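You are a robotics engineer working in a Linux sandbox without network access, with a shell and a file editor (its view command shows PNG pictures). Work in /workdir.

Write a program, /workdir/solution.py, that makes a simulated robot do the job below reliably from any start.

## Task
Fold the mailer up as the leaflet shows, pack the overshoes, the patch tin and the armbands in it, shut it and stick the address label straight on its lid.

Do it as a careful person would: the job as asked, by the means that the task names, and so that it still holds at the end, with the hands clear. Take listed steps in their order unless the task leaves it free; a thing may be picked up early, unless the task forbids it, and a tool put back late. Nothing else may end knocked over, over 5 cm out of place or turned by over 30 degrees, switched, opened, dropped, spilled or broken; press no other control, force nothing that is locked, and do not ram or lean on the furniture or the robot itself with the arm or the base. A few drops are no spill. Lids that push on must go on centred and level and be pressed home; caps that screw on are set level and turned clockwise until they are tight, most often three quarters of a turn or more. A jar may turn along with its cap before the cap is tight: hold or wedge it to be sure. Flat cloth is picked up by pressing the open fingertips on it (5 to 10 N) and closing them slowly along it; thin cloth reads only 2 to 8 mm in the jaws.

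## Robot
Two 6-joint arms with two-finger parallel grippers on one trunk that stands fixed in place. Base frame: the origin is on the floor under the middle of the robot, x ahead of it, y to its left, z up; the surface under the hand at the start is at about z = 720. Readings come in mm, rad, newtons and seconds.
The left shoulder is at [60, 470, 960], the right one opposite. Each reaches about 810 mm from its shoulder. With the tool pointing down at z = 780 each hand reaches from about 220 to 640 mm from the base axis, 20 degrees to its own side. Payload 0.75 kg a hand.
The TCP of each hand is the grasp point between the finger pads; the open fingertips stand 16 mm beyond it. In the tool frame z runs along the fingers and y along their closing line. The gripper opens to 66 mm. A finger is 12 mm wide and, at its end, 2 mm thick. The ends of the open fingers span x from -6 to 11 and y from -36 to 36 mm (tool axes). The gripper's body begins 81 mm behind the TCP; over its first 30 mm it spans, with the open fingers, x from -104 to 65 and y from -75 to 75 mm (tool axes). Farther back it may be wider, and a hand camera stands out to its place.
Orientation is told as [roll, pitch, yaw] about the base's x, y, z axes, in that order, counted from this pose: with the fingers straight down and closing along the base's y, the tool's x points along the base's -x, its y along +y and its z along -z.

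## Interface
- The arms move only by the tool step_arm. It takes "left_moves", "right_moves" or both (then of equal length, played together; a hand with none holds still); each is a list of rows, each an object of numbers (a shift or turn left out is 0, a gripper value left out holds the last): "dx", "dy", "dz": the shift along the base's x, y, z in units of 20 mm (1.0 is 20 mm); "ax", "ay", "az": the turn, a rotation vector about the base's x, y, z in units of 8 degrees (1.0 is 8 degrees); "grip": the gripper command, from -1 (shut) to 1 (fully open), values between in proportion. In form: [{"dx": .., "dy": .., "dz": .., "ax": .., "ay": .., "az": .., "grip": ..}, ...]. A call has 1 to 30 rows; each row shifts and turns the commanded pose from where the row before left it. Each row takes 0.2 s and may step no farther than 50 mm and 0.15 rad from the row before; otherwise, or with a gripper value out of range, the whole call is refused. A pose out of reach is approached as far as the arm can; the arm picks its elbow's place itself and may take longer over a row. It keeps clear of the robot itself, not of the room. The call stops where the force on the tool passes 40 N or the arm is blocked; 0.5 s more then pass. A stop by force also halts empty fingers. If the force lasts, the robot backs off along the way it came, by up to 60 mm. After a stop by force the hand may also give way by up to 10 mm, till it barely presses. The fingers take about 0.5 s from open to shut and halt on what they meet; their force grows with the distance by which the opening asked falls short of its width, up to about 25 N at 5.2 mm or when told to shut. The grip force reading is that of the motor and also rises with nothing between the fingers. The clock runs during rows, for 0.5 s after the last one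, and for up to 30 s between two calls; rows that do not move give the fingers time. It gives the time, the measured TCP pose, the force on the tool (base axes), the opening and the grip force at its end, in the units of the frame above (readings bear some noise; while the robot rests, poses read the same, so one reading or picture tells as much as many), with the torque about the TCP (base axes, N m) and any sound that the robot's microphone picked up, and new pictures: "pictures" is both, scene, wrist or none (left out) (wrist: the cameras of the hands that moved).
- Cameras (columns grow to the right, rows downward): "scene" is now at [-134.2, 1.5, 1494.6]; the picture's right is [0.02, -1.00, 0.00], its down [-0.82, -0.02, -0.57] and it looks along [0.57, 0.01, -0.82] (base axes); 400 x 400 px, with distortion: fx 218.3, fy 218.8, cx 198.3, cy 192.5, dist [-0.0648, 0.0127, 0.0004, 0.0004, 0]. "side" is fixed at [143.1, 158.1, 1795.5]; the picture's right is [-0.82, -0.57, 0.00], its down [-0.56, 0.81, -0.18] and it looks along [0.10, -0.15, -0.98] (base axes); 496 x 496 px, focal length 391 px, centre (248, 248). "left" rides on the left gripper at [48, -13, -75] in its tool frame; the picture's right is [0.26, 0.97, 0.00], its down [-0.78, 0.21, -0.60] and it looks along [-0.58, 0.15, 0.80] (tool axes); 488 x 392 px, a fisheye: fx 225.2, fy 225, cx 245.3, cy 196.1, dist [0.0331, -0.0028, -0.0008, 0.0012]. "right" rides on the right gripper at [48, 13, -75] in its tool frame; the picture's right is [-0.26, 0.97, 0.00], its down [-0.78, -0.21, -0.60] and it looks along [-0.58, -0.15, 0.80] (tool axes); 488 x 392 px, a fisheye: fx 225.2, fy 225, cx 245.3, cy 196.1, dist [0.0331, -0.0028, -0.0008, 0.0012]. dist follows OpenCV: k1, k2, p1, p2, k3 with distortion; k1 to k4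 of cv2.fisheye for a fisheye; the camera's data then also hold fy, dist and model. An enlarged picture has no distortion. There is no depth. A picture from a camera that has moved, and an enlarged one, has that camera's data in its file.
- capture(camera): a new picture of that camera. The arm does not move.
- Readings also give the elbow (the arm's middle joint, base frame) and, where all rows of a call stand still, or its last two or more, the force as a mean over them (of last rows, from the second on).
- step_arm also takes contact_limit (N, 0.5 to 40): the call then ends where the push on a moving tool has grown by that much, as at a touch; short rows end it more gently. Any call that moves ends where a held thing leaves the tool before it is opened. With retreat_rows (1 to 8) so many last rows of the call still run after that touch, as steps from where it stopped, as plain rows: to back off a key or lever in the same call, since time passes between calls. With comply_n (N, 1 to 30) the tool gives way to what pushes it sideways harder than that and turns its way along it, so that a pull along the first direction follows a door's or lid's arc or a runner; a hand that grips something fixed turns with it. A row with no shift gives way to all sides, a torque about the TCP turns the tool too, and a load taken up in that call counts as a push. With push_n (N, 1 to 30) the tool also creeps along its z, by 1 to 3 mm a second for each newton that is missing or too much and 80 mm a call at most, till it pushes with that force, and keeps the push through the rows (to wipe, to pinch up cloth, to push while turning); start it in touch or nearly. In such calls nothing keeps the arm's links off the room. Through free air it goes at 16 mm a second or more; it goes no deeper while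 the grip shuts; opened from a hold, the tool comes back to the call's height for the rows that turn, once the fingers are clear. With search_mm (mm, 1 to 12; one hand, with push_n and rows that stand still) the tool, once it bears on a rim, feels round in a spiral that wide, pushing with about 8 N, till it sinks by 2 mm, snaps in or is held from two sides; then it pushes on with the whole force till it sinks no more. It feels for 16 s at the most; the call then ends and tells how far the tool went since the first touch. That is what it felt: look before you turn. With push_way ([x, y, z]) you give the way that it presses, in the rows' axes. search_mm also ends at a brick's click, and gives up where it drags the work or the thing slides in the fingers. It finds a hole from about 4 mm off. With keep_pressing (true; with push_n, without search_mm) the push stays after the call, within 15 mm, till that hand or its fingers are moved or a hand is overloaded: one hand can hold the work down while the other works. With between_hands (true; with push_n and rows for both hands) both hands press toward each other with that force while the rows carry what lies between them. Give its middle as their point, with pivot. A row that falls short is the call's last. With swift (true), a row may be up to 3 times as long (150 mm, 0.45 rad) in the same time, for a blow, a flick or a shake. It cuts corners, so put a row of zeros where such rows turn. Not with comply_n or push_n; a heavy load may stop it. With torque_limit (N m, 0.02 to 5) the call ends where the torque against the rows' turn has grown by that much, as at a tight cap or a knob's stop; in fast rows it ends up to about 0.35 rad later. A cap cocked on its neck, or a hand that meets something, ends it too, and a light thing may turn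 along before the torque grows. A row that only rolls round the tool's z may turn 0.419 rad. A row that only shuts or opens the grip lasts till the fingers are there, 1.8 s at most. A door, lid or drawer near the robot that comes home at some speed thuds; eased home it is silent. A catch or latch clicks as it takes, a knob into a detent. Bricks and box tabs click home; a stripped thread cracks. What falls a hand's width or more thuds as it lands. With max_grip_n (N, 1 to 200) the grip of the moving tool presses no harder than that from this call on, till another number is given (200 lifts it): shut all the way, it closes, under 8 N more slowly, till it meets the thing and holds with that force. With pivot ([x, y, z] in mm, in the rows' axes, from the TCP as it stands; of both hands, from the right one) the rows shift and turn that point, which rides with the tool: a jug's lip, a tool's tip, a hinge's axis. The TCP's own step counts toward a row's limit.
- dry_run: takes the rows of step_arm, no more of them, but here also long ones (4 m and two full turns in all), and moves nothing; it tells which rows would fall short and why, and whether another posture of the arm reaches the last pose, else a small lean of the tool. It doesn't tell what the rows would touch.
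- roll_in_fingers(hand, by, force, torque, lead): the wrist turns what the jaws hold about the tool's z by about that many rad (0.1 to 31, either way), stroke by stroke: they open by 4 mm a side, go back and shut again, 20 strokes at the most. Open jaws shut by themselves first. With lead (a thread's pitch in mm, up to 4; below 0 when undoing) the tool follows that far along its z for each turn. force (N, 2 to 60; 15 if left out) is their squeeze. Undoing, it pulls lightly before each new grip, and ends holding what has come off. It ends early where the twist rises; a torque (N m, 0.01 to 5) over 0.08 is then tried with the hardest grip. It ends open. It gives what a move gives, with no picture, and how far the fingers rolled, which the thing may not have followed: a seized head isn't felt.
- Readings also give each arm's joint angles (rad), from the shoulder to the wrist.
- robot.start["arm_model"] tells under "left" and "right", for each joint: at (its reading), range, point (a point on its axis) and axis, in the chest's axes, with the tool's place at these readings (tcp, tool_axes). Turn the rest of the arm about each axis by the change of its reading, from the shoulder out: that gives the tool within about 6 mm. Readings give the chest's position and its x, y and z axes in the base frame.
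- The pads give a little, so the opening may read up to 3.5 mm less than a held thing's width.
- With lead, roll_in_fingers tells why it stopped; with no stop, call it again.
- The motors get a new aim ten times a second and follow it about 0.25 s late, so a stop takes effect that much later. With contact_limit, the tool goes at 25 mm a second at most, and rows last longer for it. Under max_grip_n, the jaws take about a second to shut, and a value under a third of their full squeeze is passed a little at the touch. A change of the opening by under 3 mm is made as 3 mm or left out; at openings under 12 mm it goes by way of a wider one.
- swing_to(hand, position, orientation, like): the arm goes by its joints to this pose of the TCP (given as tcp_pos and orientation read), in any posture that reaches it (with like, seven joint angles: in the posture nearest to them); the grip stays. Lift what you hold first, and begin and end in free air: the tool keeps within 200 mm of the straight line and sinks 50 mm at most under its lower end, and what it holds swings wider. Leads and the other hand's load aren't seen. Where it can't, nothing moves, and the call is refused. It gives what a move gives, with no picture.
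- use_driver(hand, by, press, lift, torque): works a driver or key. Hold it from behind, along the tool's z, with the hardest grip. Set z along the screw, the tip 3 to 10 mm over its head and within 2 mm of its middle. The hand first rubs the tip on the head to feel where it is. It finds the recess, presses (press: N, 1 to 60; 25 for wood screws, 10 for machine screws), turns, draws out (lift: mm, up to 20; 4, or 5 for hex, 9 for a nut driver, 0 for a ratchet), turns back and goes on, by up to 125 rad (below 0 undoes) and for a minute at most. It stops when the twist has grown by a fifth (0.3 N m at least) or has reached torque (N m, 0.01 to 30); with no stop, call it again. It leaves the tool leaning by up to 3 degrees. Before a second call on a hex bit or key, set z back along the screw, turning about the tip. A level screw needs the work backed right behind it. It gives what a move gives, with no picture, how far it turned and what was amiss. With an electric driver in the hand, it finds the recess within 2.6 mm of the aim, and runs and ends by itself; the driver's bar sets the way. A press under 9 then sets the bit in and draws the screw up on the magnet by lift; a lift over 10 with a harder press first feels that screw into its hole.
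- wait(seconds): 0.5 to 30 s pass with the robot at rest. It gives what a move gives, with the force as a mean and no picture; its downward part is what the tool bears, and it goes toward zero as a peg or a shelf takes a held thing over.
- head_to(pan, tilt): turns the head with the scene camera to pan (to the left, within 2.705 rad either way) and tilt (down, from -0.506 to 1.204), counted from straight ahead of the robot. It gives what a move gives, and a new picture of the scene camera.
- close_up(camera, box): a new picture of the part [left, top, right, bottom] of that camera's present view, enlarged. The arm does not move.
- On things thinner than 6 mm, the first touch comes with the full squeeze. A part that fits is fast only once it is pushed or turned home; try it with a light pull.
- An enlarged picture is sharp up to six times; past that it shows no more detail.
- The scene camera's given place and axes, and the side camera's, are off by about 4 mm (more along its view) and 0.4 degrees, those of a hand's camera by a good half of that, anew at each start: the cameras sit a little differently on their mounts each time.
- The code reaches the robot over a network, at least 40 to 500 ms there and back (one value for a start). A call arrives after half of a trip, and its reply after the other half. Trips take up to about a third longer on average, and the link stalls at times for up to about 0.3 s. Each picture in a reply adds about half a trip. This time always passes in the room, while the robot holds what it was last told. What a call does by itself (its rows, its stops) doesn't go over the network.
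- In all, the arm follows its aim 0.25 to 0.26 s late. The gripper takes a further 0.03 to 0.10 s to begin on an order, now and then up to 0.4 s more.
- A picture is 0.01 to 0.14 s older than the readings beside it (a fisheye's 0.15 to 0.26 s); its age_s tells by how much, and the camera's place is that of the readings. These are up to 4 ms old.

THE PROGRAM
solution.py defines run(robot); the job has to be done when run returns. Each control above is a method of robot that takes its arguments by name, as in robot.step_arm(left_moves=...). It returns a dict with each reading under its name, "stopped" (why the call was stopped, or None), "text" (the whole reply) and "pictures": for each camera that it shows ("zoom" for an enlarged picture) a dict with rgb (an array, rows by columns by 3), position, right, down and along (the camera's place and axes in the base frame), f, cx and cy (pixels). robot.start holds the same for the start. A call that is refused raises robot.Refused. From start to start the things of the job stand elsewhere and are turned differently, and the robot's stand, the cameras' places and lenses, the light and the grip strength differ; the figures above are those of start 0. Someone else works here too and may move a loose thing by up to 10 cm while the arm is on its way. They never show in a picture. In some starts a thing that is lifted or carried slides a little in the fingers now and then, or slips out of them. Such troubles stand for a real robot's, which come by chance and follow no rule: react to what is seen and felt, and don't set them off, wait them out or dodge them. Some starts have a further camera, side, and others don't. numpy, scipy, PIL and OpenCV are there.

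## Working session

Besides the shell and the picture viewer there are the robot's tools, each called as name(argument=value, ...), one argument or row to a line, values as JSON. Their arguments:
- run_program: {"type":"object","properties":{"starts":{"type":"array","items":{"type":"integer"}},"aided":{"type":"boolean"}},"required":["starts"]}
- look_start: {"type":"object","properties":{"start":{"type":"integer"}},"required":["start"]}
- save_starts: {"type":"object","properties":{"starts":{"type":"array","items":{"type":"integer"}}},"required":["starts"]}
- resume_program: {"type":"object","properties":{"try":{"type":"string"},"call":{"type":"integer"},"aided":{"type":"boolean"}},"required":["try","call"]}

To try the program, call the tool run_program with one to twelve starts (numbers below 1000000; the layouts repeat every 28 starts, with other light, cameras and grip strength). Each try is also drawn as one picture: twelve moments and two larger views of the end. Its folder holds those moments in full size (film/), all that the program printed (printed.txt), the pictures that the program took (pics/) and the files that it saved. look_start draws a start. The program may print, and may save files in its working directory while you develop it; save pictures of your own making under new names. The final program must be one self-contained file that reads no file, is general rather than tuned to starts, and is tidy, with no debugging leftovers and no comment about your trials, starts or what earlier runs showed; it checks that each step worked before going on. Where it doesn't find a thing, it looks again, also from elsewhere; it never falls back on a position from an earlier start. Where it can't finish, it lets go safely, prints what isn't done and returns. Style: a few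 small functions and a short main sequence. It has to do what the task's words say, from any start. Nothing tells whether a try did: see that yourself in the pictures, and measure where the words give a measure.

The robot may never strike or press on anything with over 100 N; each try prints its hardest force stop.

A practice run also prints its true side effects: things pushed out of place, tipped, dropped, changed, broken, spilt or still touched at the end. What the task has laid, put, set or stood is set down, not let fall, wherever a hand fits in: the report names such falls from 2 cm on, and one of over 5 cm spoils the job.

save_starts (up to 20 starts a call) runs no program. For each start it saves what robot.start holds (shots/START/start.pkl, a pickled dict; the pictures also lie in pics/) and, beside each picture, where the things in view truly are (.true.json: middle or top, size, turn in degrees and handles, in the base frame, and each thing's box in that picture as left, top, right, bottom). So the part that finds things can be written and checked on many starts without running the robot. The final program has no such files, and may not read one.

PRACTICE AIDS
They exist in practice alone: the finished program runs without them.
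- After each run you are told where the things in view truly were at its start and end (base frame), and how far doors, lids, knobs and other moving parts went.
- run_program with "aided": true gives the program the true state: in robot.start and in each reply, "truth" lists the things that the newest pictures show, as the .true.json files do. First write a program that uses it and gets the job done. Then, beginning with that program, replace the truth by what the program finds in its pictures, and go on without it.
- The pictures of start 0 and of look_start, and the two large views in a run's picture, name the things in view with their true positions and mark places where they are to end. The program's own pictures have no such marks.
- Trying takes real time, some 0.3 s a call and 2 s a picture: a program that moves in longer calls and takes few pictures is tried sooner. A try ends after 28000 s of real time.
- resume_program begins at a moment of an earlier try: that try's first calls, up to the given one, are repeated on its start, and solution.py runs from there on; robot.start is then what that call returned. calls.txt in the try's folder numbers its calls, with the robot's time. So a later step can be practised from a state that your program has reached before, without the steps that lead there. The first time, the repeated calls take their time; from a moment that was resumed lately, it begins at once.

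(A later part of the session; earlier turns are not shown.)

```bash
cd /workdir && cat src/e_look.py
```

```text
# ---------------------------------------------------------------- seeing how the mailer stands

def cut_edges(name):
    """The sides of a panel that are cuts and not creases."""
    outline = np.array(PANELS[name][3], float)
    creases = [(point, axis) for own, (parent, point, axis, _) in PANELS.items() if parent and name in (own, parent)]
    sides = np.stack([outline, np.roll(outline, -1, 0)], 1)
    return sides[[all(np.abs((side - point) @ [axis[1], axis[0]]).max() > 0.1 for point, axis in creases) for side in sides]]


CUTS = {name: cut_edges(name).reshape(-1, 2) for name in PANELS}


def draw_mailer(pic, place, angles):
    """Where a picture would show the card's faces, at twice its size; cut edges show the card's core."""
    shapes = []
    for name, (p, R) in panel_poses(place_of(*place), angles).items():
        face, cuts = np.array(PANELS[name][3]) @ R[:, :2].T + p, CUTS[name] @ R[:, :2].T + p
        sight = face.mean(0) - pic["position"]
        shapes.append((sight @ pic["along"], len(face), np.vstack([face - MID * np.sign(sight @ R[:, 2]) * R[:, 2], cuts])))
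    shapes.sort(key=lambda shape: -shape[0])
    pixels = np.round(16 * (2 * project(pic, np.vstack([shape[2] for shape in shapes])) + 0.5)).astype(np.int32)
    image = np.zeros(2 * np.array(pic["rgb"].shape[:2]), np.uint8)
    for depth, corners, points in shapes:
        own, pixels = pixels[:len(points)], pixels[len(points):]
        cv2.polylines(image, list(own[corners:].reshape(-1, 2, 2)), False, 0, max(1, round(5 * pic["f"] / depth)), shift=4)
        cv2.fillPoly(image, [own[:corners]], 255, shift=4)
    return image


def as_seen_in(other, pic, image):
    """An image that belongs to another picture from the same place, redrawn for this picture."""
    rows, columns = np.indices(pic["rgb"].shape[:2])
    rays = np.stack([(columns - pic["cx"]) / pic["f"], (rows - pic["cy"]) / pic["f"], np.ones_like(rows)], -1)
    at = project(other, other["position"] + 1000 * rays @ np.array([pic[k] for k in AXES]))
    return cv2.remap(image, at.astype(np.float32), None, cv2.INTER_LINEAR)


def wood_level(pic):
    """How bright the table is in a picture."""
    rgb = smooth(pic)
    return np.percentile(np.r_[rgb[tealness(rgb) < -0.2][:, 0], 150], 60)


def is_tray(rig):
    return rig.angles.get("right inner", 0) > 80


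def card_in(rig, pic):
    """Where a picture shows card, and where it tells anything: not on the black arms or the leaflet's drawings."""
    rgb, near = smooth(pic), np.ones((5, 5))
    teal, green = tealness(rgb), rgb[..., 1] - rgb[..., 0]
    card = np.uint8(teal > 0.07)
    edge = cv2.morphologyEx(card, cv2.MORPH_GRADIENT, near)
    card = np.where(edge, 2 * green > cv2.dilate(green, near) + cv2.erode(green, near), card)
    dark = (np.abs(teal + 0.02) < 0.11) & (rgb[..., 1] < 0.8 * wood_level(pic))
    hidden = cv2.dilate(cv2.morphologyEx(np.uint8(dark), cv2.MORPH_OPEN, near), near)
    if is_tray(rig):
        at, B = place_of(*rig.blank)
        middle = vec((-70, -47, 65), (70, -47, 65), (70, 47, 65), (-70, 47, 65), (70, -47, 30), (-70, -47, 30)) @ B.T + at
        cv2.fillConvexPoly(hidden, cv2.convexHull(np.int32(project(pic, middle))), 1)
    return np.float32(card), np.float32(1 - np.maximum(hidden, as_seen_in(rig.leaflet, pic, rig.drawings)))


class Sight:
    """A picture of the mailer, to be explained by its place and the angles of some of its creases."""

    def __init__(self, rig, pic, names):
        self.pic, self.names, self.angles = pic, names, rig.angles
        self.card, self.known = card_in(rig, pic)
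        self.guess = np.r_[rig.blank, [rig.angles.get(name, 0.0) for name in names]]
        self.spread = np.r_[20, 20, 8, [10] * len(names)]
        self.pixel = (vec(*rig.blank[:2], TABLE) - pic["position"]) @ pic["along"] / pic["f"]

    def misfit(self, x, coarse):
        drawn = draw_mailer(self.pic, x[:3], {**self.angles, **dict(zip(self.names, x[3:]))})
        off = (cv2.resize(drawn, self.card.shape[::-1], interpolation=cv2.INTER_AREA) / np.float32(255) - self.card) * self.known
        off = cv2.GaussianBlur(cv2.resize(off, None, fx=1 / coarse, fy=1 / coarse, interpolation=cv2.INTER_AREA), (0, 0), 1.0)
        return np.r_[off.ravel() * np.float32(coarse * self.pixel / 3), np.float32((x - self.guess) / self.spread)]

    def cost(self, x, coarse=1):
        off = self.misfit(x, coarse)
        return off @ off

    def refine(self, x, levels, count):
        """Fit the first few values, from coarse to fine."""
        for coarse in levels:
            off = self.misfit(x, coarse)
            steps = np.diag(np.r_[1, 1, 0.4, [1.5] * len(self.names)])[:count] * coarse**0.7
            slope = np.stack([self.misfit(x + step, coarse) - self.misfit(x - step, coarse) for step in steps]) / 2
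            for _ in range(3):
                x = x - np.clip(np.linalg.solve(slope @ slope.T, slope @ off), -4, 4) @ steps
                off = self.misfit(x, coarse)
        return x

    def scan(self, x, k):
        """Try a crease at every angle."""
        return min((np.r_[x[:k], angle, x[k + 1:]] for angle in np.r_[x[k], -10:130:5]), key=lambda x: self.cost(x, 2))


def explain(rig, pic, unsure, reach):
    """Take the mailer's place, within a reach, and its angles from a picture; gives how much of it stays unexplained."""
    loose = [name for name in ("back", "front") if rig.angles.get(name, 0) > 5]
    if is_tray(rig):
        loose = ["lid", "flap"] if rig.angles.get("lid", 0) < 70 else []
    names = list(unsure) + [name for name in loose if name not in unsure]
    sight = Sight(rig, pic, names)
    shifts = [np.r_[x, y, yaw, [0] * len(names)] for x in range(-reach, reach + 1, 24) for y in range(-reach, reach + 1, 24)
              for yaw in range(-reach // 4, reach // 4 + 1, 10)]
    nearest = min(sight.guess + shifts, key=lambda x: sight.cost(x, 10))
    fits = []
    for x, levels in ((sight.guess, ()), (sight.guess, (8, 5)), (nearest, (20, 20, 10, 10, 5))):
        x = sight.refine(x, levels, 3)
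        for k in range(len(unsure)):
            x = sight.scan(x, 3 + k)
        fits.append(sight.refine(x, (4, 2, 2), len(x)))
    x = sight.refine(min(fits, key=sight.cost), (1,), len(x))
    rig.blank, rig.angles = x[:3], {**rig.angles, **dict(zip(names, x[3:]))}
    return sight.cost(x)


def mailer_picture(rig, margin):
    """An enlarged picture of the head's camera with all of the mailer in it."""
    poses = panel_poses(place_of(*rig.blank), rig.angles)
    points = np.vstack([np.array(PANELS[name][3]) @ R[:, :2].T + p for name, (p, R) in poses.items()])
    low, high = points.min(0), points.max(0)
    return scene_zoom(rig, (low + high) / 2, max(high - low) / 2 + margin)


def look(rig, *unsure):
    """See where the mailer is and how far these creases are folded; gives how far it is from where it was taken to be."""
    before = rig.blank
    for reach in (0, 120, 0):
        last = rig.blank
        doubt = explain(rig, mailer_picture(rig, 45 + reach), unsure, reach)
        seen(rig, last, doubt, unsure)
        if doubt < 250 and np.linalg.norm(rig.blank - last) < 30:
            break
    return np.linalg.norm((rig.blank - before) * [1, 1, 2])


def approach(rig, poses):
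    """Swing hands to poses that go with the mailer, and anew if it has been moved meanwhile."""
    for _ in range(4):
        rig.swing(**poses())
        if look(rig) < 15:
            return
    raise Trouble("the mailer does not keep still")


# ---------------------------------------------------------------- finding the other things

FEEDER_TOP = TABLE + 75
BOARD = TABLE + 9
DECK = vec(182, 0, 835)     # the front edge of the robot's own deck, which hides some of the table
LABEL_EDGES = rim(oblong(60, 80), 3.0)


def is_wood(rgb):
    return tealness(rgb) < -0.14


def is_pale(pic, rgb):
    return (np.abs(tealness(rgb) + 0.03) < 0.09) & (rgb[..., 2] > 0.75 * wood_level(pic))


def over_deck(pic, points):
    """Which points the head's camera sees over the deck."""
    ray, edge = points - pic["position"], DECK - pic["position"]
    return ray[..., 0] * edge[2] < (edge[0] + 8) * ray[..., 2]


def light_to_dark(deep, inner, outer, far):
    return (inner - outer)[..., 2] / 15 * (far[..., 2] < 0.75 * inner[..., 2]) * (np.abs(tealness(inner) + 0.03) < 0.12)


def heading(R):
    return np.degrees(np.arctan2(R[1, 0], R[0, 0]))


def label_in(pic, points, yaws, droop=0.0):
    """The label's place on a level grid, by its edges; it may droop to its left. None if it does not show."""
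    def pose(x):
        return vec(x[0], x[1], points[0, 0, 2]), rot_z(np.radians(x[2])) @ turn(np.radians([x[3], x[4], 0]))

    pale = cv2.morphologyEx(np.uint8(is_pale(pic, colours(pic, points))), cv2.MORPH_CLOSE, disc(4))
    place, match = search(points, 2.0 * pale - 1, oblong(60, 80), yaws, 8)
    x, _, count = fit_edges(lambda x: [(pic, *put(LABEL_EDGES, pose(x)))], np.r_[place, 0, -droop], [5, 5, 6] + [0.1 + droop / 4] * 2,
                            (12, 6, 3, 2), light_to_dark)
    note('label', x, round(match, 2), round(count / LABEL_EDGES.shape[1], 2))
    return x[:3] if match > 0.4 and count > 0.5 * LABEL_EDGES.shape[1] else None


def views_of(rig, hand, middle, half):
    """Pictures of a part of the table: from the head, then from two places of a hand."""
    yield scene_zoom(rig, middle, half)
    for aside in (70, -70):
        rig.grip(**{hand: 66})
        rig.swing(**{hand: (middle + [-50, aside, 190], tool(0, 0, 0))})
        pic = hand_look(rig, hand)
        rig.swing(**{hand: REST[hand]})
        yield pic


def find_label(rig):
    """The place of the label on its feeder, with its free end toward the robot."""
    middle = vec(420, -330, FEEDER_TOP)
    for pic in views_of(rig, "right", middle, 290):
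        place = label_in(pic, grid(middle, (230, 280), 2, FEEDER_TOP), range(-180, 0, 3))
        if place is not None:
            return place
    raise Trouble("the label is not to be seen")


def find_board(rig):
    middle = vec(430, 420, BOARD)
    pic, points = scene_zoom(rig, middle, 330), grid(middle, (280, 320), 4, BOARD)
    rgb = colours(pic, points)
    pale = cv2.morphologyEx(np.uint8(is_pale(pic, rgb)), cv2.MORPH_CLOSE, disc(9))
    return search(points, np.where(pale, 1.0, -1.0 * is_wood(rgb)), oblong(150, 270), range(0, 180, 3), 15)[0]


def find_leaflet(rig):
    """The middle of the strip of table behind the leaflet's foot; notes where its drawings show."""
    pic, points = scene_zoom(rig, vec(690, 40, 850), 470), grid((660, 40), (170, 480), 5, TABLE)
    card = cv2.dilate(draw_mailer(pic, rig.blank, rig.angles)[::2, ::2], disc(3))
    rig.leaflet, rig.drawings = pic, cv2.dilate(np.uint8((tealness(smooth(pic)) > 0.05) & (card == 0)), disc(2))
    table = is_wood(colours(pic, points)) | (sample(card, project(pic, points)) > 0)
    return search(points, 1.0 - 2 * table, oblong(100, 420), range(-30, 31, 2), 25)[0]


def find_obstacles(rig):
    """What the mailer and the hands have to keep clear of, each as x, y, yaw, length and width."""
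    label = find_label(rig)
    at, B = place_of(*label)
    rig.obstacles = {"leaflet": (*find_leaflet(rig), 100, 420), "board": (*find_board(rig), 150, 270), "label": (*label, 60, 80),
                     "feeder": (*(at + 43 * B[:, 1])[:2], label[2], 120, 118)}
    note(rig.obstacles)


def is_good(name, pic, rgb):
    """Where a thing's own colours show, on a grid of 2 mm."""
    r, g, b = np.moveaxis(rgb, -1, 0)
    if name == "patch tin":
        return (g < 0.68 * r) & (b > 0.72 * g) & (r > 0.4 * wood_level(pic))
    if name == "armbands":
        return (g - b > 2.5 * np.abs(r - g)) & (b < 0.72 * g)
    dark = (np.abs(tealness(rgb) + 0.03) < 0.11) & (g < 0.58 * wood_level(pic))
    logo = cv2.morphologyEx(np.uint8((g > 0.62 * r) & (g < 0.92 * r) & (b < 0.62 * g)), cv2.MORPH_OPEN, disc(2))
    logo &= cv2.morphologyEx(np.uint8(dark), cv2.MORPH_CLOSE, disc(10))
    return (dark | (logo > 0)) & (cv2.dilate(logo, disc(24)) > 0)


def good_in(name, pic, points, yaws, frame=(np.zeros(3), np.eye(3))):
    """A thing's place on a grid of 2 mm that lies in a frame at half its height, and how well it fits."""
    length, width = GOODS[name][:2]
    own = seen = True
    for z in (-7, 7):
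        level = (points + [0, 0, z]) @ frame[1].T + frame[0]
        rgb = np.where(("model" in pic or over_deck(pic, level)[..., None]), colours(pic, level), np.nan)
        seen = seen & np.isfinite(rgb[..., 0])
        mask = cv2.morphologyEx(np.uint8(is_good(name, pic, rgb)), cv2.MORPH_OPEN, disc(1))
        own = own & cv2.morphologyEx(mask, cv2.MORPH_CLOSE, disc(9), borderValue=0)
    round_one = 24 * np.stack([rot_z(a)[:2, 0] for a in np.linspace(0, 2 * np.pi, 24)])
    outline, yaws = (round_one, [0]) if length == width else (oblong(length, width), yaws)
    place, match = search(points, (2.0 * own - 1) * seen, outline, yaws, 10)
    return place, match * (4 * own.sum() > 0.3 * length * width)


def find_good(rig, name):
    middle = vec(420, 300, BOARD + 8)
    for pic in views_of(rig, "left", middle, 400):
        place, match = good_in(name, pic, grid(middle, (270, 390), 2, middle[2]), range(0, 180, 6))
        note('found', name, place, round(match, 2)); WRIST.append((name, pic, None, 0, place))
        if match > 0.25:
            return place
    raise Trouble(f"the {name} cannot be found")


def good_at_hand(rig, name, height):
    """The place of a thing whose middle is at a height, as the left hand sees it below or between its fingers."""
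    pic = hand_look(rig, "left")
    p, R = rig.arms["left"].pose()
    at, B = place_of(*p[:2], heading(R), height)
    place, match = good_in(name, pic, grid((0, 0), (100, 80), 2, 0), range(-90, 90, 2), (at, B))
    note('at hand', name, place, round(match, 2)); WRIST.append((name, pic, (at, B), rig.arms["left"].gap, place))
    if match < 0.3:
        raise Trouble(f"the hand does not see the {name}")
    return np.r_[(at + B @ vec(*place[:2], 0))[:2], heading(R) + place[2]]
```

```bash
cd /workdir && cat src/f_fold.py src/g_sides.py
```

```text
# ---------------------------------------------------------------- the front and back wall and their ears

FLAT = rim(CUT, 8.0)[0][:, :2]
NARROW = FLAT[np.abs(FLAT[:, 1]) < 120]


def lay_straight(rig):
    """Turn the flat blank to face the robot, with room for a finger beside its left wing."""
    fingers = [(-185, 165), (-185, 195)]
    goal = best_place(rig, vec(300, 0, -90), (-8, 24), np.vstack([FLAT, fingers]))
    drag(rig, goal, {hand: firm_point(rig, hand) for hand in SIDE}, FLAT)
    look(rig)


def on_wing(rig, back, fold, depth=25):
    """Pose of the left fingertips round the lid's left wing."""
    p, R = on_panel("right wing", {"back": back, "right wing": fold}, 82.3 + depth, 178)
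    return spot(rig, "left", p, R @ rot_z(np.radians(np.interp(back, *WING_SWIVEL))) @ tool(90, 90, 180))


WING_SWIVEL = ((0, 10, 55), (0, 0, 31))


def raise_back_wall(rig):
    """Pry the lid's left wing up, take it in the jaws and raise the back wall by it."""
    def under(u, z):
        return spot(rig, "left", (u, 178, z), (90, 50, 180), 1)

    rig.grip(left=60)
    rig.swing(left=spot(rig, "left", (145, 180, 70), (90, 12, 0), -1))
    hold(rig, "right", 30, 180, (70, 33, 70), 14)
    look(rig)
    pry(rig, "left wing", 180, 44)
    rig.move(left=spot(rig, "left", (155, 170, 130), (90, 25, 0), -1))
    rig.swing(left=under(165, 90))
    rig.move(left=[under(152, 15), under(148, 4)])
    rig.work(left=under(104, 3))
    lift(rig, "right")
    rig.angles["left wing"] = 35
    hold(rig, "right", 20, -2, (0, 8, -90))
    look(rig)
    rig.work(step=5, jaws={"left": 14}, left=on_wing(rig, 0, 44))
    rig.grip(left=0)
    rig.move(step=10, free=False, left=[on_wing(rig, b, 44 - 0.8 * b) for b in range(10, 81, 10)])
    rig.call("wait", seconds=6)
    rep(rig,'up','left')
    rig.move(step=10, free=False, left=[on_wing(rig, 68, -10), on_wing(rig, 55, 0)])
    rig.angles.update({"back": 55, "left wing": 0})
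    leave(rig, "right", 20, 80)
    look(rig)


def crease_back_wall(rig):
    """Draw the mailer away from the robot's deck by its wing, and bend the back wall so far over that it will stand upright."""
    arm = rig.arms["left"]
    rig.blank = best_place(rig, vec(385, 0, -90), (0, 0), NARROW)
    goal = rig.blank
    rig.move(step=8, free=False, left=on_wing(rig, 55, 0))
    rep(rig,'carried','left')
    for a, force in ((70, 1), (85, 3), (100, 4), (115, 3), (130, 3), (140, 4)):
        rig.blank = goal
        rig.move(step=6, free=False, left=[pressing(on_wing(rig, b, min(0, (110 - b) / 3)), force) for b in (a - 7, a)])
        rep(rig,a,'left')
    rig.blank = goal
    last, force = on_wing(rig, 151, -14), 6
    for _ in range(5):
        rig.move(step=4, free=False, left=pressing(last, force))
        rig.call("wait", seconds=1.5)
        force = np.clip(force + 0.7 * rig.miss("left")[2], 0, 14)
        rep(rig,(rig.miss("left"),force),'left')
    rig.blank = goal
    rig.move(step=10, free=False, left=[on_wing(rig, a, min(0, (110 - a) / 3)) for a in (135, 120, 105, 90)])
    rep(rig,'back','left')
    rig.blank = goal
    rig.grip(left=25)
    rig.angles["back"] = 88
    rig.move(left=on_wing(rig, 90, 0, 85))
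    leave(rig, "left", 0, 30)
    look(rig, "back", "left wing")


def lift_front_wall(rig):
    """Pry the left front ear up, take it in the jaws and lift the front wall by it."""
    def at(u, v, z, lean):
        return spot(rig, "left", (u, v, z), (90, lean, 0), -1)

    def ear(front, depth=13):
        p, R = on_panel("right front ear", {"front": front, "right front ear": 54}, 90 + depth, -99)
        return spot(rig, "left", p, R @ rot_z(np.radians(-0.6 * front)) @ tool(90, 90, 0))

    rig.grip(left=60)
    rig.swing(left=at(147, -80, 80, 12))
    hold(rig, "right", 20, -80, (90, 25, 0), 14)
    look(rig)
    pry(rig, "left front ear", -80, 48)
    rig.move(left=at(152, -88, 14, 40))
    rig.move(left=at(146, -90, 5, 40))
    rig.work(left=at(106, -99, 4, 38))
    lift(rig, "right")
    hold(rig, "right", 32, -20, (80, 32, 175), 14)
    look(rig)
    rig.work(step=5, jaws={"left": 14}, left=ear(0))
    rig.grip(left=0)
    rep(rig,'pinched','left')
    rig.move(step=6, free=False, left=[pressing(ear(a), -4) for a in (12, 24, 36, 48)])
    rig.call("wait", seconds=4)
    rep(rig,'lifted','left')
    rig.move(free=False, left=ear(30))
    rig.grip(left=25)
    rig.angles.update({"front": 22, "left front ear": 25})
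    rig.move(left=ear(35, 80))
    look(rig, "front", "left front ear")


def raise_front_wall(rig):
    """Get a finger under the lifted front wall and push it upright."""
    def edge(d, z, opening=None):
        return spot(rig, "left", (44, -54 - d, z), (70, 16, -90), -1, opening)

    rig.grip(left=60)
    rig.swing(left=edge(70, 90))
    rig.move(left=[edge(70, 35), edge(70, 7)])
    rig.work(step=5, left=[edge(57, 8), edge(44, 24), edge(30, 37)])
    rig.work(step=5, jaws={"left": 40}, left=[edge(14, 45, 53), edge(0, 48, 46), edge(-14, 47, 40)])
    rig.call("wait", seconds=3)
    rep(rig,'up','left',-1)
    rig.move(left=[edge(20, 50), edge(50, 50), edge(50, 90)])
    rig.angles["front"] = 52
    leave(rig, "right", 20, 80)
    look(rig, "front")


# the fingertips' way round an ear: the wall's and the ear's angle, their place on the ear, and their aim
EAR_WAYS = {
    "back": ((84, -45, 44, 38, (104, 34, 95)), (85, 0, 44, 38, (80, 30, 82)), (86, 35, 43, 34, (75, 29, 88)), (85, 70, 42, 30, (70, 37, 79)),
             (80, 105, 41, 28, (69, 48, 62)), (72, 135, 40, 28, (67, 56, 63)), (67, 158, 40, 28, (67, 59, 60))),
    "front": tuple((88, angle, 41, height, (100, 9, 180)) for angle, height in (
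        (-30, 38), (0, 34), (35, 30), (70, 28), (105, 28), (135, 28), (152, 28)))}


def on_ear(rig, hand, wall, tilt, angle, radius, height, aim):
    """Pose of the fingertips on the outer face of an ear."""
    name, v = f"right {wall} ear", (54 + height) * (1 if wall == "back" else -1)
    return spot(rig, hand, on_panel(name, {wall: tilt, name: angle}, 90 + radius, v, -6)[0], aim)


def fold_ear(rig, hand, wall):
    """Swing an ear round its crease and keep it there for a while."""
    way = [on_ear(rig, hand, wall, *w) for w in EAR_WAYS[wall]]
    over = [on_ear(rig, hand, wall, tilt, angle, 58, 66, aim) for tilt, angle, _, _, aim in EAR_WAYS[wall][2::-1]]
    rig.grip(**{hand: 0})
    rig.swing(**{hand: shifted(over[0], vec(0, 0, 50))})
    rig.move(step=15, **{hand: over + way[:1]})
    rig.work(step=8, **{hand: way[1:]})
    rig.call("wait", seconds=5)
    rep(rig,wall+' ear',hand)
    rig.move(step=12, **{hand: way[-2:1:-1] + [shifted(over[0], vec(0, 0, 50))]})
    rig.angles[f"{hand} {wall} ear"] = 90
    look(rig, f"{hand} {wall} ear")


def fold_back_ear(rig, hand):
    """Fold a back ear in while the other hand presses the base down and keeps the lid from tipping forward."""
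    other = OTHER[hand]
    points, aim = ((60, -52, 140), (32, -40, 55), (25, -27, 20), (25, -15, 12), (25, -15, 5)), (90, 25, -90)
    rig.grip(**{other: 0})
    approach(rig, lambda: {other: spot(rig, other, points[0], aim)})
    way = [spot(rig, other, point, aim) for point in points]
    rig.move(step=12, **{other: way[1:4]})
    rig.move(step=6, free=False, **{other: pressing(way[4], 12)})
    look(rig)
    fold_ear(rig, hand, "back")
    leave(rig, hand, 20, 30)
    rig.move(step=10, **{other: way[3]})
    rig.move(**{other: way[2::-1]})
    leave(rig, other)


def on_front(rig, hand, v=-52.5, z=4.0, opening=3.0):
    """Pose of a hand that straddles the front wall, by the place of its inner fingertip."""
    return spot(rig, hand, (36, v, z), (90, 14, -90), 1, opening)


def take_front_wall(rig, hand):
    """Straddle the front wall and shut the jaws, so that they stand it upright and hold the mailer by it."""
    rig.grip(**{hand: 66})
    approach(rig, lambda: {hand: on_front(rig, hand, -40, 110, 66)})
    rig.move(**{hand: [on_front(rig, hand, -40, 60, 66), on_front(rig, hand, -42, 12, 66)]})
    rig.work(step=5, **{hand: pressing(on_front(rig, hand, -44, 4, 66), 4)})
    rig.work(step=3, jaws={hand: 12}, **{hand: pressing(on_front(rig, hand, -49, 4, 12), 4)})
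    rig.grip(**{hand: 0})
    rig.work(step=5, **{hand: pressing(on_front(rig, hand), 10)})
    rig.angles["front"] = 90
    rep(rig,'taken',hand)


def carry(rig, hand, place):
    """Slide the mailer by the front wall that a hand holds."""
    rig.work(**{hand: pressing(on_front(rig, hand), 1)})
    rig.blank = place
    rig.work(**{hand: [pressing(on_front(rig, hand), newtons) for newtons in (1, 10)]})


def let_go(rig, hand, opening=66):
    """Ease a hand's push, open it and draw it out upward."""
    rig.work(**{hand: rig.arms[hand].pose()})
    rig.grip(**{hand: opening})
    lift(rig, hand, 100)
# ---------------------------------------------------------------- the side walls

def right_back_wall(rig, hand):
    """Push the back wall upright by a wing."""
    def at(angle, u):
        return spot(rig, hand, on_panel("back", {"back": angle}, u, 172, -7)[0], (104, 38, 95))

    rig.grip(**{hand: 0})
    rig.swing(**{hand: shifted(at(58, 175), vec(0, 0, 30))})
    rig.work(step=12, **{hand: [at(58, 108), at(75, 108), at(95, 108)]})
    rep(rig,'upright',hand)
    rig.move(step=12, **{hand: [at(78, 115), shifted(at(70, 175), vec(0, 0, 30))]})
    rig.angles["back"] = 86


def leaning(lean, yaw=180):
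    """Aim of a hand that works on a side from outside, with its jaws across the wall."""
    return tool(0, 9, 0) @ DOWN @ tool(90, lean, yaw)


def tipped(rig, pose, degrees):
    """A pose turned with the mailer as its front is raised."""
    at, B = place_of(*rig.blank)
    edge, R = at + 55 * B[:, 1], turn(-np.radians(degrees) * B[:, 0])
    return edge + R @ (pose[0] - edge), R @ pose[1]


def raise_side(rig, hand):
    """Tip the mailer to get a finger under a side, and stand its outer wall up."""
    inward = place_of(*rig.blank)[1][:, 0] * -SIDE[hand]
    holder, held = OTHER[hand], rig.arms[OTHER[hand]].goal

    def at(u, v, z, lean, push=0, yaw=0):
        return pushing(spot(rig, hand, (u, v, z), leaning(lean, yaw), -1, 60), push * inward)

    rig.grip(**{hand: 60})
    rig.swing(**{hand: at(240, -22, 130, 38)})
    rig.work(**{holder: [tipped(rig, held, angle) for angle in (0, 9, 18, 27)]})
    rep(rig,'tipped',holder)
    rig.move(step=10, **{hand: [at(240, -22, 45, 38), at(226, -22, 20, 38)]})
    rig.work(step=5, **{hand: at(206, -22, 18, 38, 1)})
    rep(rig,'under',hand,-1)
    rig.work(step=5, **{hand: [at(202, -20, 19, 37, 2), at(198, -17, 22, 35, 2), at(194, -14, 25, 32, 2), at(190, -10, 28, 30, 2)],
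                        holder: [tipped(rig, held, 17), tipped(rig, held, 8), held[:2], held]})
    rep(rig,'bent',hand,-1)
    rig.work(step=5, **{hand: [at(u, -5, z, lean, 3, yaw) for u, z, lean, yaw in (
        (172, 28, 28, 0), (160, 42, 26, -5), (146, 60, 26, -12), (123, 76, 26, -20), (98, 84, 24, -25), (82, 85, 22, -30), (73, 83, 22, -30))]})
    rig.call("wait", seconds=3)
    rep(rig,'stood',hand,-1)
    rig.move(step=12, **{hand: [at(125, -5, 90, 22, 0, -25), at(190, -5, 135, 15)]})
    rig.angles.update({f"{hand} outer": 50, f"{hand} top": 20})


def on_side(rig, hand, outer, roll, radius, off, lean, opening):
    """Pose with the inner fingertip at the underside of a side's inner wall."""
    top = min(roll, 85)
    angles = {"right outer": outer, "right top": top, "right inner": roll - top}
    return spot(rig, hand, on_panel("right inner", angles, 163.2 + radius, -8, -off)[0], leaning(lean), -1, opening)


def roll_side(rig, hand):
    """Stand an outer wall up, roll the inner wall over the ears, and pinch the two until the tabs click."""
    def go(opening, *way, step=8):
        rig.work(step=step, jaws={hand: opening}, **{hand: [on_side(rig, hand, *w) for w in way]})
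        rep(rig,str(way[-1][:2]),hand,-1)

    leave(rig, hand)
    look(rig, f"{hand} outer", f"{hand} top")
    start = on_side(rig, hand, 45, 22, 36, 26, 15, 66)
    rig.grip(**{hand: 66})
    rig.swing(**{hand: shifted(start, vec(0, 0, 70))})
    rig.move(**{hand: start})
    go(66, (60, 45, 36, 3, 15, 66), (75, 60, 38, 3, 15, 66))
    go(66, (90, 75, 40, 2, 12, 66))
    go(66, (92, 100, 41, 2, 10, 66))
    go(66, (92, 120, 42, 2, 6, 66))
    go(46, (92, 138, 43, 2, 3, 46), step=4)
    checkpoint(rig,'loose'+hand)

    def at(u, z, opening, lean=0, force=0):
        return pressing(spot(rig, hand, (u, -8, z), leaning(lean), -1, opening), force)

    clicks = rig.clicks + 2
    for u, z, opening in ((58, 16, 38), (68, 14, 26), (77, 14, 17), (85, 14, 9)):
        rig.work(step=3, jaws={hand: opening}, **{hand: at(u, z, opening, 0, 2 * (opening < 20))})
        rep(rig,opening,hand,-1)
    for lean in (7, 9, 11):
        if rig.clicks >= clicks:
            break
        rig.grip(**{hand: 16})
        rig.work(step=3, **{hand: at(81.5, 16, 16, lean)})
        rig.grip(**{hand: 0})
        rig.work(step=3, **{hand: at(85, 16, 9, -7, 5)})
        rep(rig,'rolled',hand,-1)
    rig.work(step=5, jaws={hand: 30}, **{hand: at(74.5, 18, 30)})
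    rig.move(step=10, **{hand: at(74.5, 110, 30)})
    leave(rig, hand)
    note('clicks', rig.clicks, clicks)
    if rig.clicks < clicks - 1:
        raise Trouble('no click')
    rig.angles.update({f"{hand} {name}": 90 for name in ("outer", "top", "inner", "front ear", "back ear")}, back=90)
    look(rig)


def fold_sides(rig):
    take_front_wall(rig, "right")
    look(rig)
    fold_ear(rig, "left", "front")
    checkpoint(rig,'ear')
    raise_side(rig, "left")
    leave(rig, "left")
    right_back_wall(rig, "left")
    roll_side(rig, "left")
    checkpoint(rig,'left')
    second_side(rig)


def second_side(rig):
    outline = np.vstack([np.maximum(NARROW, [-130, -200]), [(330, -60), (330, -10), (280, -35)]])
    carry(rig, "right", best_place(rig, vec(385, 0, -90), (-48, 0), outline, 18))
    look(rig)
    let_go(rig, "right")
    leave(rig, "right")
    take_front_wall(rig, "left")
    look(rig)
    fold_ear(rig, "right", "front")
    checkpoint(rig,'ear2')
    raise_side(rig, "right")
    roll_side(rig, "right")
    checkpoint(rig,'right')
```

```bash
cd /workdir && cat src/h_pack.py src/i_lid.py src/j_label.py
```

```text
# ---------------------------------------------------------------- the goods

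# length and width of each thing, and its place in the mailer: how far to the left, and the height of what it lies on
GOODS = {"overshoes": (85, 48, -24, 3), "patch tin": (48, 48, -28, 20), "armbands": (60, 36, 33, 3)}


def over_good(place, azimuth, z):
    """Pose of a hand whose jaws close across an azimuth, leant as the standing lid asks for."""
    return vec(*place[:2], z), tool(azimuth, 11, azimuth + 180)


def best_azimuth(rig, name, place):
    """The way round a thing that leaves the left hand and its wrist most room."""
    at, B = place_of(*rig.blank)
    tall = [(DECK[0] - 100, 0, 0, 200, 1400), rig.obstacles["leaflet"], (*(at + 55 * B[:, 1])[:2], rig.blank[2], 272, 30)]
    outline = vec((-140, 24), (-140, -24), (-45, 76), (-45, -76), (0, 76), (0, -76), (45, 24), (45, -24))

    def worth(azimuth):
        p, R = over_good(place, azimuth, BOARD + 4)
        q = joints_for("left", p - R @ TIP, R)
        if q is None:
            return -999
        return min(40, 150 * np.minimum(q - LIMITS[0], LIMITS[1] - q).min(), room(rig, (*place[:2], azimuth), outline, tall)) - 3 * q[5]
    return max(place[2] + np.arange(0, 360, 30 if name == "patch tin" else 180), key=worth)


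def holds(rig, name):
    return abs(rig.arms["left"].gap + 1.5 - GOODS[name][1]) < 4


def in_mailer(rig, place):
    return room(rig, place, vec((0, 0)), [(*rig.blank, 170, 105)]) < -10


def pick(rig, name, place):
    """Take a thing by its sides with the left hand."""
    floor = BOARD if room(rig, place, vec((0, 0)), [rig.obstacles["board"]]) < 5 else TABLE
    azimuth = best_azimuth(rig, name, place)
    rig.grip(left=66)
    rig.swing(left=over_good(place, azimuth, floor + 110))
    for _ in range(3):
        rig.move(left=over_good(place, azimuth, floor + 50))
        before, place = place, good_at_hand(rig, name, floor + 8)
        twist = 0 if name == "patch tin" else (place[2] - azimuth + 90) % 180 - 90
        azimuth += twist
        if np.linalg.norm(place[:2] - before[:2]) > 40 or abs(twist) > 30:
            raise Trouble(f"the {name} has been moved")
        if np.linalg.norm(place[:2] - before[:2]) < 10 and abs(twist) < 12:
            break
    rig.move(left=over_good(place, azimuth, floor + 28))
    rig.settle("left", within=2)
    rig.move(step=8, left=over_good(place, azimuth, floor + 4))
    rig.grip(left=0)
    note('grasp', azimuth, rig.miss('left'), rig.arms['left'].gap)
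    if not holds(rig, name):
        raise Trouble(f"the {name} is not held well")
    rig.move(step=10, left=over_good(place, azimuth, floor + 110))


def lay(rig, name):
    """Lay the thing that the left hand holds in its place in the mailer."""
    _, width, left, floor = GOODS[name]

    def inside(u, v, z):
        return spot(rig, "left", (u, v, z), (0, 11, 180))

    approach(rig, lambda: {"left": inside(260, -30, 125)})
    rig.move(step=15, left=[inside(150, -30, 110), inside(left, -20, 95), inside(left, 0, 75)])
    rig.settle("left", within=2)
    if not holds(rig, name):
        raise Slipped(f"the {name} is not in the hand")
    tip = rig.arms["left"].pose()[0]
    slid = (good_at_hand(rig, name, tip[2] + 4)[:2] - tip[:2]) @ place_of(*rig.blank)[1][:2, 1]
    v = 2 - np.clip(slid, -20, 12)
    rig.move(step=10, left=[inside(left, v, 72), inside(left, v, floor + 16)])
    rig.work(step=4, left=pressing(inside(left, v, floor + 4), 3))
    rep(rig,('laid',slid),'left')
    rig.work(left=rig.arms["left"].pose())
    rig.grip(left=width + 8)
    rig.move(step=12, left=[inside(left, v - 4, floor + 25), inside(left, -5, 75)])
    place = good_at_hand(rig, name, TABLE + floor + 8)
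    note('lies', place_of(*rig.blank)[1][:2,:2].T @ (place[:2]-rig.blank[:2]), (place[2]-rig.blank[2])%180)
    rig.move(step=12, left=[inside(left, -20, 95), inside(150, -30, 110), inside(260, -30, 125)])
    if not in_mailer(rig, place):
        raise Trouble(f"the {name} is not in the mailer")


def pack(rig, name):
    """Put a thing into the mailer, from wherever it is now."""
    if not holds(rig, name):
        rig.swing(**REST)
        look(rig)
        place = find_good(rig, name)
        if in_mailer(rig, place):
            return
        pick(rig, name, place)
    lay(rig, name)


def set_down_tray(rig):
    carry(rig, "left", vec(390, 15, -90))
    let_go(rig, "left", 30)
    leave(rig, "left")
# ---------------------------------------------------------------- flap, wings and lid

def on_side_wall(rig, hand, back=0.0):
    return backed(spot(rig, hand, (89.5, -20, 51), (0, 45, 0)), back)


def take_side_wall(rig, hand):
    """Hold the mailer by a side wall, with the hand leant away from the lid."""
    rig.grip(**{hand: 36})
    approach(rig, lambda: {hand: shifted(on_side_wall(rig, hand, 70), vec(0, 0, 30))})
    rig.move(step=12, **{hand: [on_side_wall(rig, hand, 55), on_side_wall(rig, hand)]})
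    rig.grip(**{hand: 0})
    rig.work(**{hand: pressing(on_side_wall(rig, hand), 4)})
    rep(rig,'side taken',hand)


def free_side_wall(rig, hand):
    rig.work(**{hand: rig.arms[hand].pose()})
    rig.grip(**{hand: 36})
    leave(rig, hand, 70, 20)


def crease_flap(rig, hand):
    """Take the tuck flap from the side and bend it far over."""
    def at(angle, u=60):
        p, R = on_panel("flap", {"back": 90, "lid": rig.angles.get("lid", 0), "flap": angle}, u, 221.5 + 35)
        return spot(rig, hand, p, R @ rot_z(np.radians(np.interp(angle, (0, 90), (15, 5)))) @ tool(90, 90, 180))

    rig.grip(**{hand: 44})
    rig.swing(**{hand: at(0, 170)})
    rig.move(step=12, **{hand: at(0)})
    rig.grip(**{hand: 0})
    rep(rig,'flap taken',hand)
    rig.work(**{hand: [at(angle) for angle in range(20, 121, 20)]})
    rig.call("wait", seconds=6)
    rep(rig,'flap bent',hand)
    rig.work(**{hand: [at(angle) for angle in (100, 85, 72)]})
    rig.grip(**{hand: 24})
    rig.move(step=15, **{hand: at(72, 190)})
    rig.angles["flap"] = 70
    leave(rig, hand)
    look(rig, "flap")


def fold_wing(rig, hand):
    """Swing a wing round its crease and keep it there for a while."""
    def at(angle, radius=43, up=0):
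        p = on_panel("right wing", {"back": 90, "lid": rig.angles.get("lid", 0), "right wing": angle}, 82.3 + radius, 170 + up, -6)[0]
        return spot(rig, hand, p, (np.interp(angle, (0, 160), (88, 68)), 56, np.interp(angle, (0, 160), (75, 58))))

    rig.grip(**{hand: 0})
    rig.swing(**{hand: at(-18, 105, 30)})
    rig.move(step=15, **{hand: at(-30, 48)})
    rig.work(**{hand: [at(angle) for angle in (0, 35, 70, 105, 135, 160)]})
    rig.call("wait", seconds=5)
    rep(rig,'wing',hand)
    rig.move(step=12, **{hand: [at(135), at(105), at(65), at(25, 100, 30)]})
    rig.angles[f"{hand} wing"] = 90
    leave(rig, hand)
    look(rig, f"{hand} wing")


def astride(rig, lid, flap, tilt, opening, above=0.0):
    """Pose of the right hand with one fingertip on the lid and one on the flap, so that the two stand at these angles."""
    def way(degrees):
        return vec(0, np.sin(np.radians(degrees)), -np.cos(np.radians(degrees)))

    ridge = on_panel("lid", {"back": 90, "lid": lid}, 0, 221.5)[0] - 2.8 * way(lid + flap / 2 - 90)
    rear, front = np.tan(np.radians([lid - tilt, lid + flap - 180 - tilt]))
    depth = opening / (rear - front)
    return spot(rig, "right", ridge + (depth - above) * way(tilt) + depth * (rear + front) / 2 * way(tilt + 90), (0, tilt, -90))


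def shut_lid(rig):
    """Bring the lid down with its flap bent inward, and press it home."""
    def on_lid(lid, tilt):
        return spot(rig, "right", on_panel("lid", {"back": 90, "lid": lid}, 0, 188, -1.5)[0], (0, tilt, -90), 1, 66)

    rig.grip(right=52)
    approach(rig, lambda: {"right": astride(rig, 0, 90, 0, 52, 60)})
    rig.move(right=shifted(astride(rig, 0, 100, 0, 40, 15), vec(4, 0, 0)))
    rig.work(step=5, right=shifted(astride(rig, 0, 108, 0, 40), vec(4, 0, 0)))
    for lid, tilt in ((10, 2), (25, 7), (40, 14), (52, 21), (61, 26), (68, 30)):
        rig.work(step=5, jaws={"right": 38}, right=pushing(astride(rig, lid, 112, tilt, 38), 3 * rig.arms["right"].goal[1][:, 2]))
        rep(rig,lid,'right',1)
    rig.work(step=5, jaws={"right": 66}, right=pressing(on_lid(73, 10), 3))
    rep(rig,'opened','right',1)
    rig.work(step=5, right=[pressing(on_lid(80, 10), 4), pressing(on_lid(90, 10), 5), pressing(on_lid(90, 10), 12)])
    rig.call("wait", seconds=10)
    rep(rig,'pressed','right',1)
    lift(rig, "right", 80)
    rep(rig,'free','right',1)
    leave(rig, "right")
    rig.angles.update({"lid": 90, "flap": 90, "left wing": 90, "right wing": 90})
    look(rig, "lid")


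def close_mailer(rig):
    take_side_wall(rig, "right")
    look(rig)
    crease_flap(rig, "left")
    fold_wing(rig, "left")
    free_side_wall(rig, "right")
    take_side_wall(rig, "left")
    look(rig)
    fold_wing(rig, "right")
    free_side_wall(rig, "left")
    look(rig)
    checkpoint(rig,'wings')
    shut_lid(rig)
    checkpoint(rig,'shut')
# ---------------------------------------------------------------- the label

LID_TOP = 65.0
PINCH = vec(21, -32, 0)     # where the label is held, from its middle


SAG = vec(0.5, 2, -2.8)     # by how much a label that sags from its corner seems shifted and turned
LABEL_SPOT = (20, 1)        # where the leaflet shows it on the lid


def take_label(rig):
    """Pinch the corner that overhangs the feeder, from the side, and peel the label off."""
    def pose(u, v, z, lean=47):
        at, B = place_of(*place, FEEDER_TOP)
        return at + B @ (PINCH + [u, v, z]), tool(place[2] + 180, lean, place[2] + 90)

    rig.swing(**REST)
    look(rig)
    for _ in range(3):
        place = find_label(rig)
        rig.grip(right=20)
        rig.swing(right=pose(45, 0, 80))
        rig.move(step=10, right=[pose(30, 0, 30), pose(30, 0, 0)])
        rig.settle("right")
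        at = vec(*place[:2], FEEDER_TOP)
        now = label_in(scene_zoom(rig, at, 90), grid(at, (70, 70), 2, FEEDER_TOP), place[2] + np.arange(-15, 16, 3))
        if now is not None and np.abs(now - place).max() < 10:
            place = now
            break
        rig.move(right=pose(45, 0, 80))
        rig.swing(right=REST["right"])
    else:
        raise Trouble("the label does not keep still")
    rig.move(step=4, right=[pose(24, 0, 0), pose(0, 0, -2)])
    rig.grip(right=0)
    label_truth(rig,('pinched', place_of(*place)[1].T @ (rig.arms['right'].pose()[0] - at)))
    rig.work(step=4, right=[pose(0, -2, 12), pose(0, -4, 40, 55), pose(0, -4, 90, 70)])
    label_truth(rig,'peeled')


def label_offset(rig, height, droop):
    """How far the label is from its place on the lid, in mm and degrees."""
    at, B = place_of(*rig.blank)
    middle = at + B @ vec(*LABEL_SPOT, LID_TOP + height)
    pic = scene_zoom(rig, at + [0, 0, LID_TOP], 130)
    place = label_in(pic, grid(middle, (80, 80), 2, middle[2]), rig.blank[2] + np.arange(-60, 61, 3), droop)
    if place is None:
        raise Trouble("the label does not show at the lid")
    off = vec(*(place[:2] - middle[:2]) @ B[:2, :2], place[2] - rig.blank[2])
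    note('label off', off); WRIST.append(('label', pic, place, rig.blank, off))
    return off


def lay_label(rig):
    """Lay the label on the lid, its left edge first, and keep it there with the left hand while the right lets go."""
    def pose(reach, z, lean):
        u, v, _ = vec(*LABEL_SPOT, 0) + shift + rot_z(np.radians(twist)) @ vec(reach - 30, PINCH[1], 0)
        return spot(rig, "right", (u, v, LID_TOP + z), (90 + twist, lean, twist))

    shift, twist = np.zeros(3), 0.0
    rig.move(step=15, right=pose(46, 90, 72))
    look(rig)
    for _ in range(4):
        rig.move(step=10, right=pose(46, 42, 72))
        rig.settle("right")
        off = label_offset(rig, 30, 24) - SAG
        label_truth(rig,'over')
        shift, twist = rot_z(np.radians(-off[2])) @ (shift - [*off[:2], 0]), twist - off[2]
        if abs(off[2]) < 1.5:
            break
    rig.work(step=3, right=[pose(46, 20, 72), pose(48, 12, 69), pose(49, 7, 62)])
    rig.grip(left=0)
    rig.swing(left=on_label(rig, -18, -10, 70))
    press(rig, 6, left=on_label(rig, -18, -10))
    p, R = pose(49, 7, 62)
    free = p + 6 * R[:, 1] * np.sign(R[2, 1]), R
    rig.work(step=2, jaws={"right": 12}, right=free)
    rig.work(step=4, right=backed(free, 50))
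    label_truth(rig,'free')
    leave(rig, "right", 30, 30)
    lift(rig, "left", 20)


def on_label(rig, u, v, z=0):
    return spot(rig, "left", (-LABEL_SPOT[0] - u, LABEL_SPOT[1] + v, LID_TOP + z), (90, 15, 0))


def rub_label(rig):
    """Press the label on, spot by spot."""
    for u in (-19, 0, 19):
        rig.move(left=on_label(rig, -70, -20, 70))
        look(rig)
        off = label_offset(rig, 0, 0)
        label_truth(rig,'row')
        for v in (28, 9, -10, -29):
            press(rig, 6, left=on_label(rig, u + off[0], v + off[1]))
            lift(rig, "left", 22)
    leave(rig, "left", 0, 40)
    look(rig)
    label_offset(rig, 0, 0)
    label_truth(rig,'done')
```

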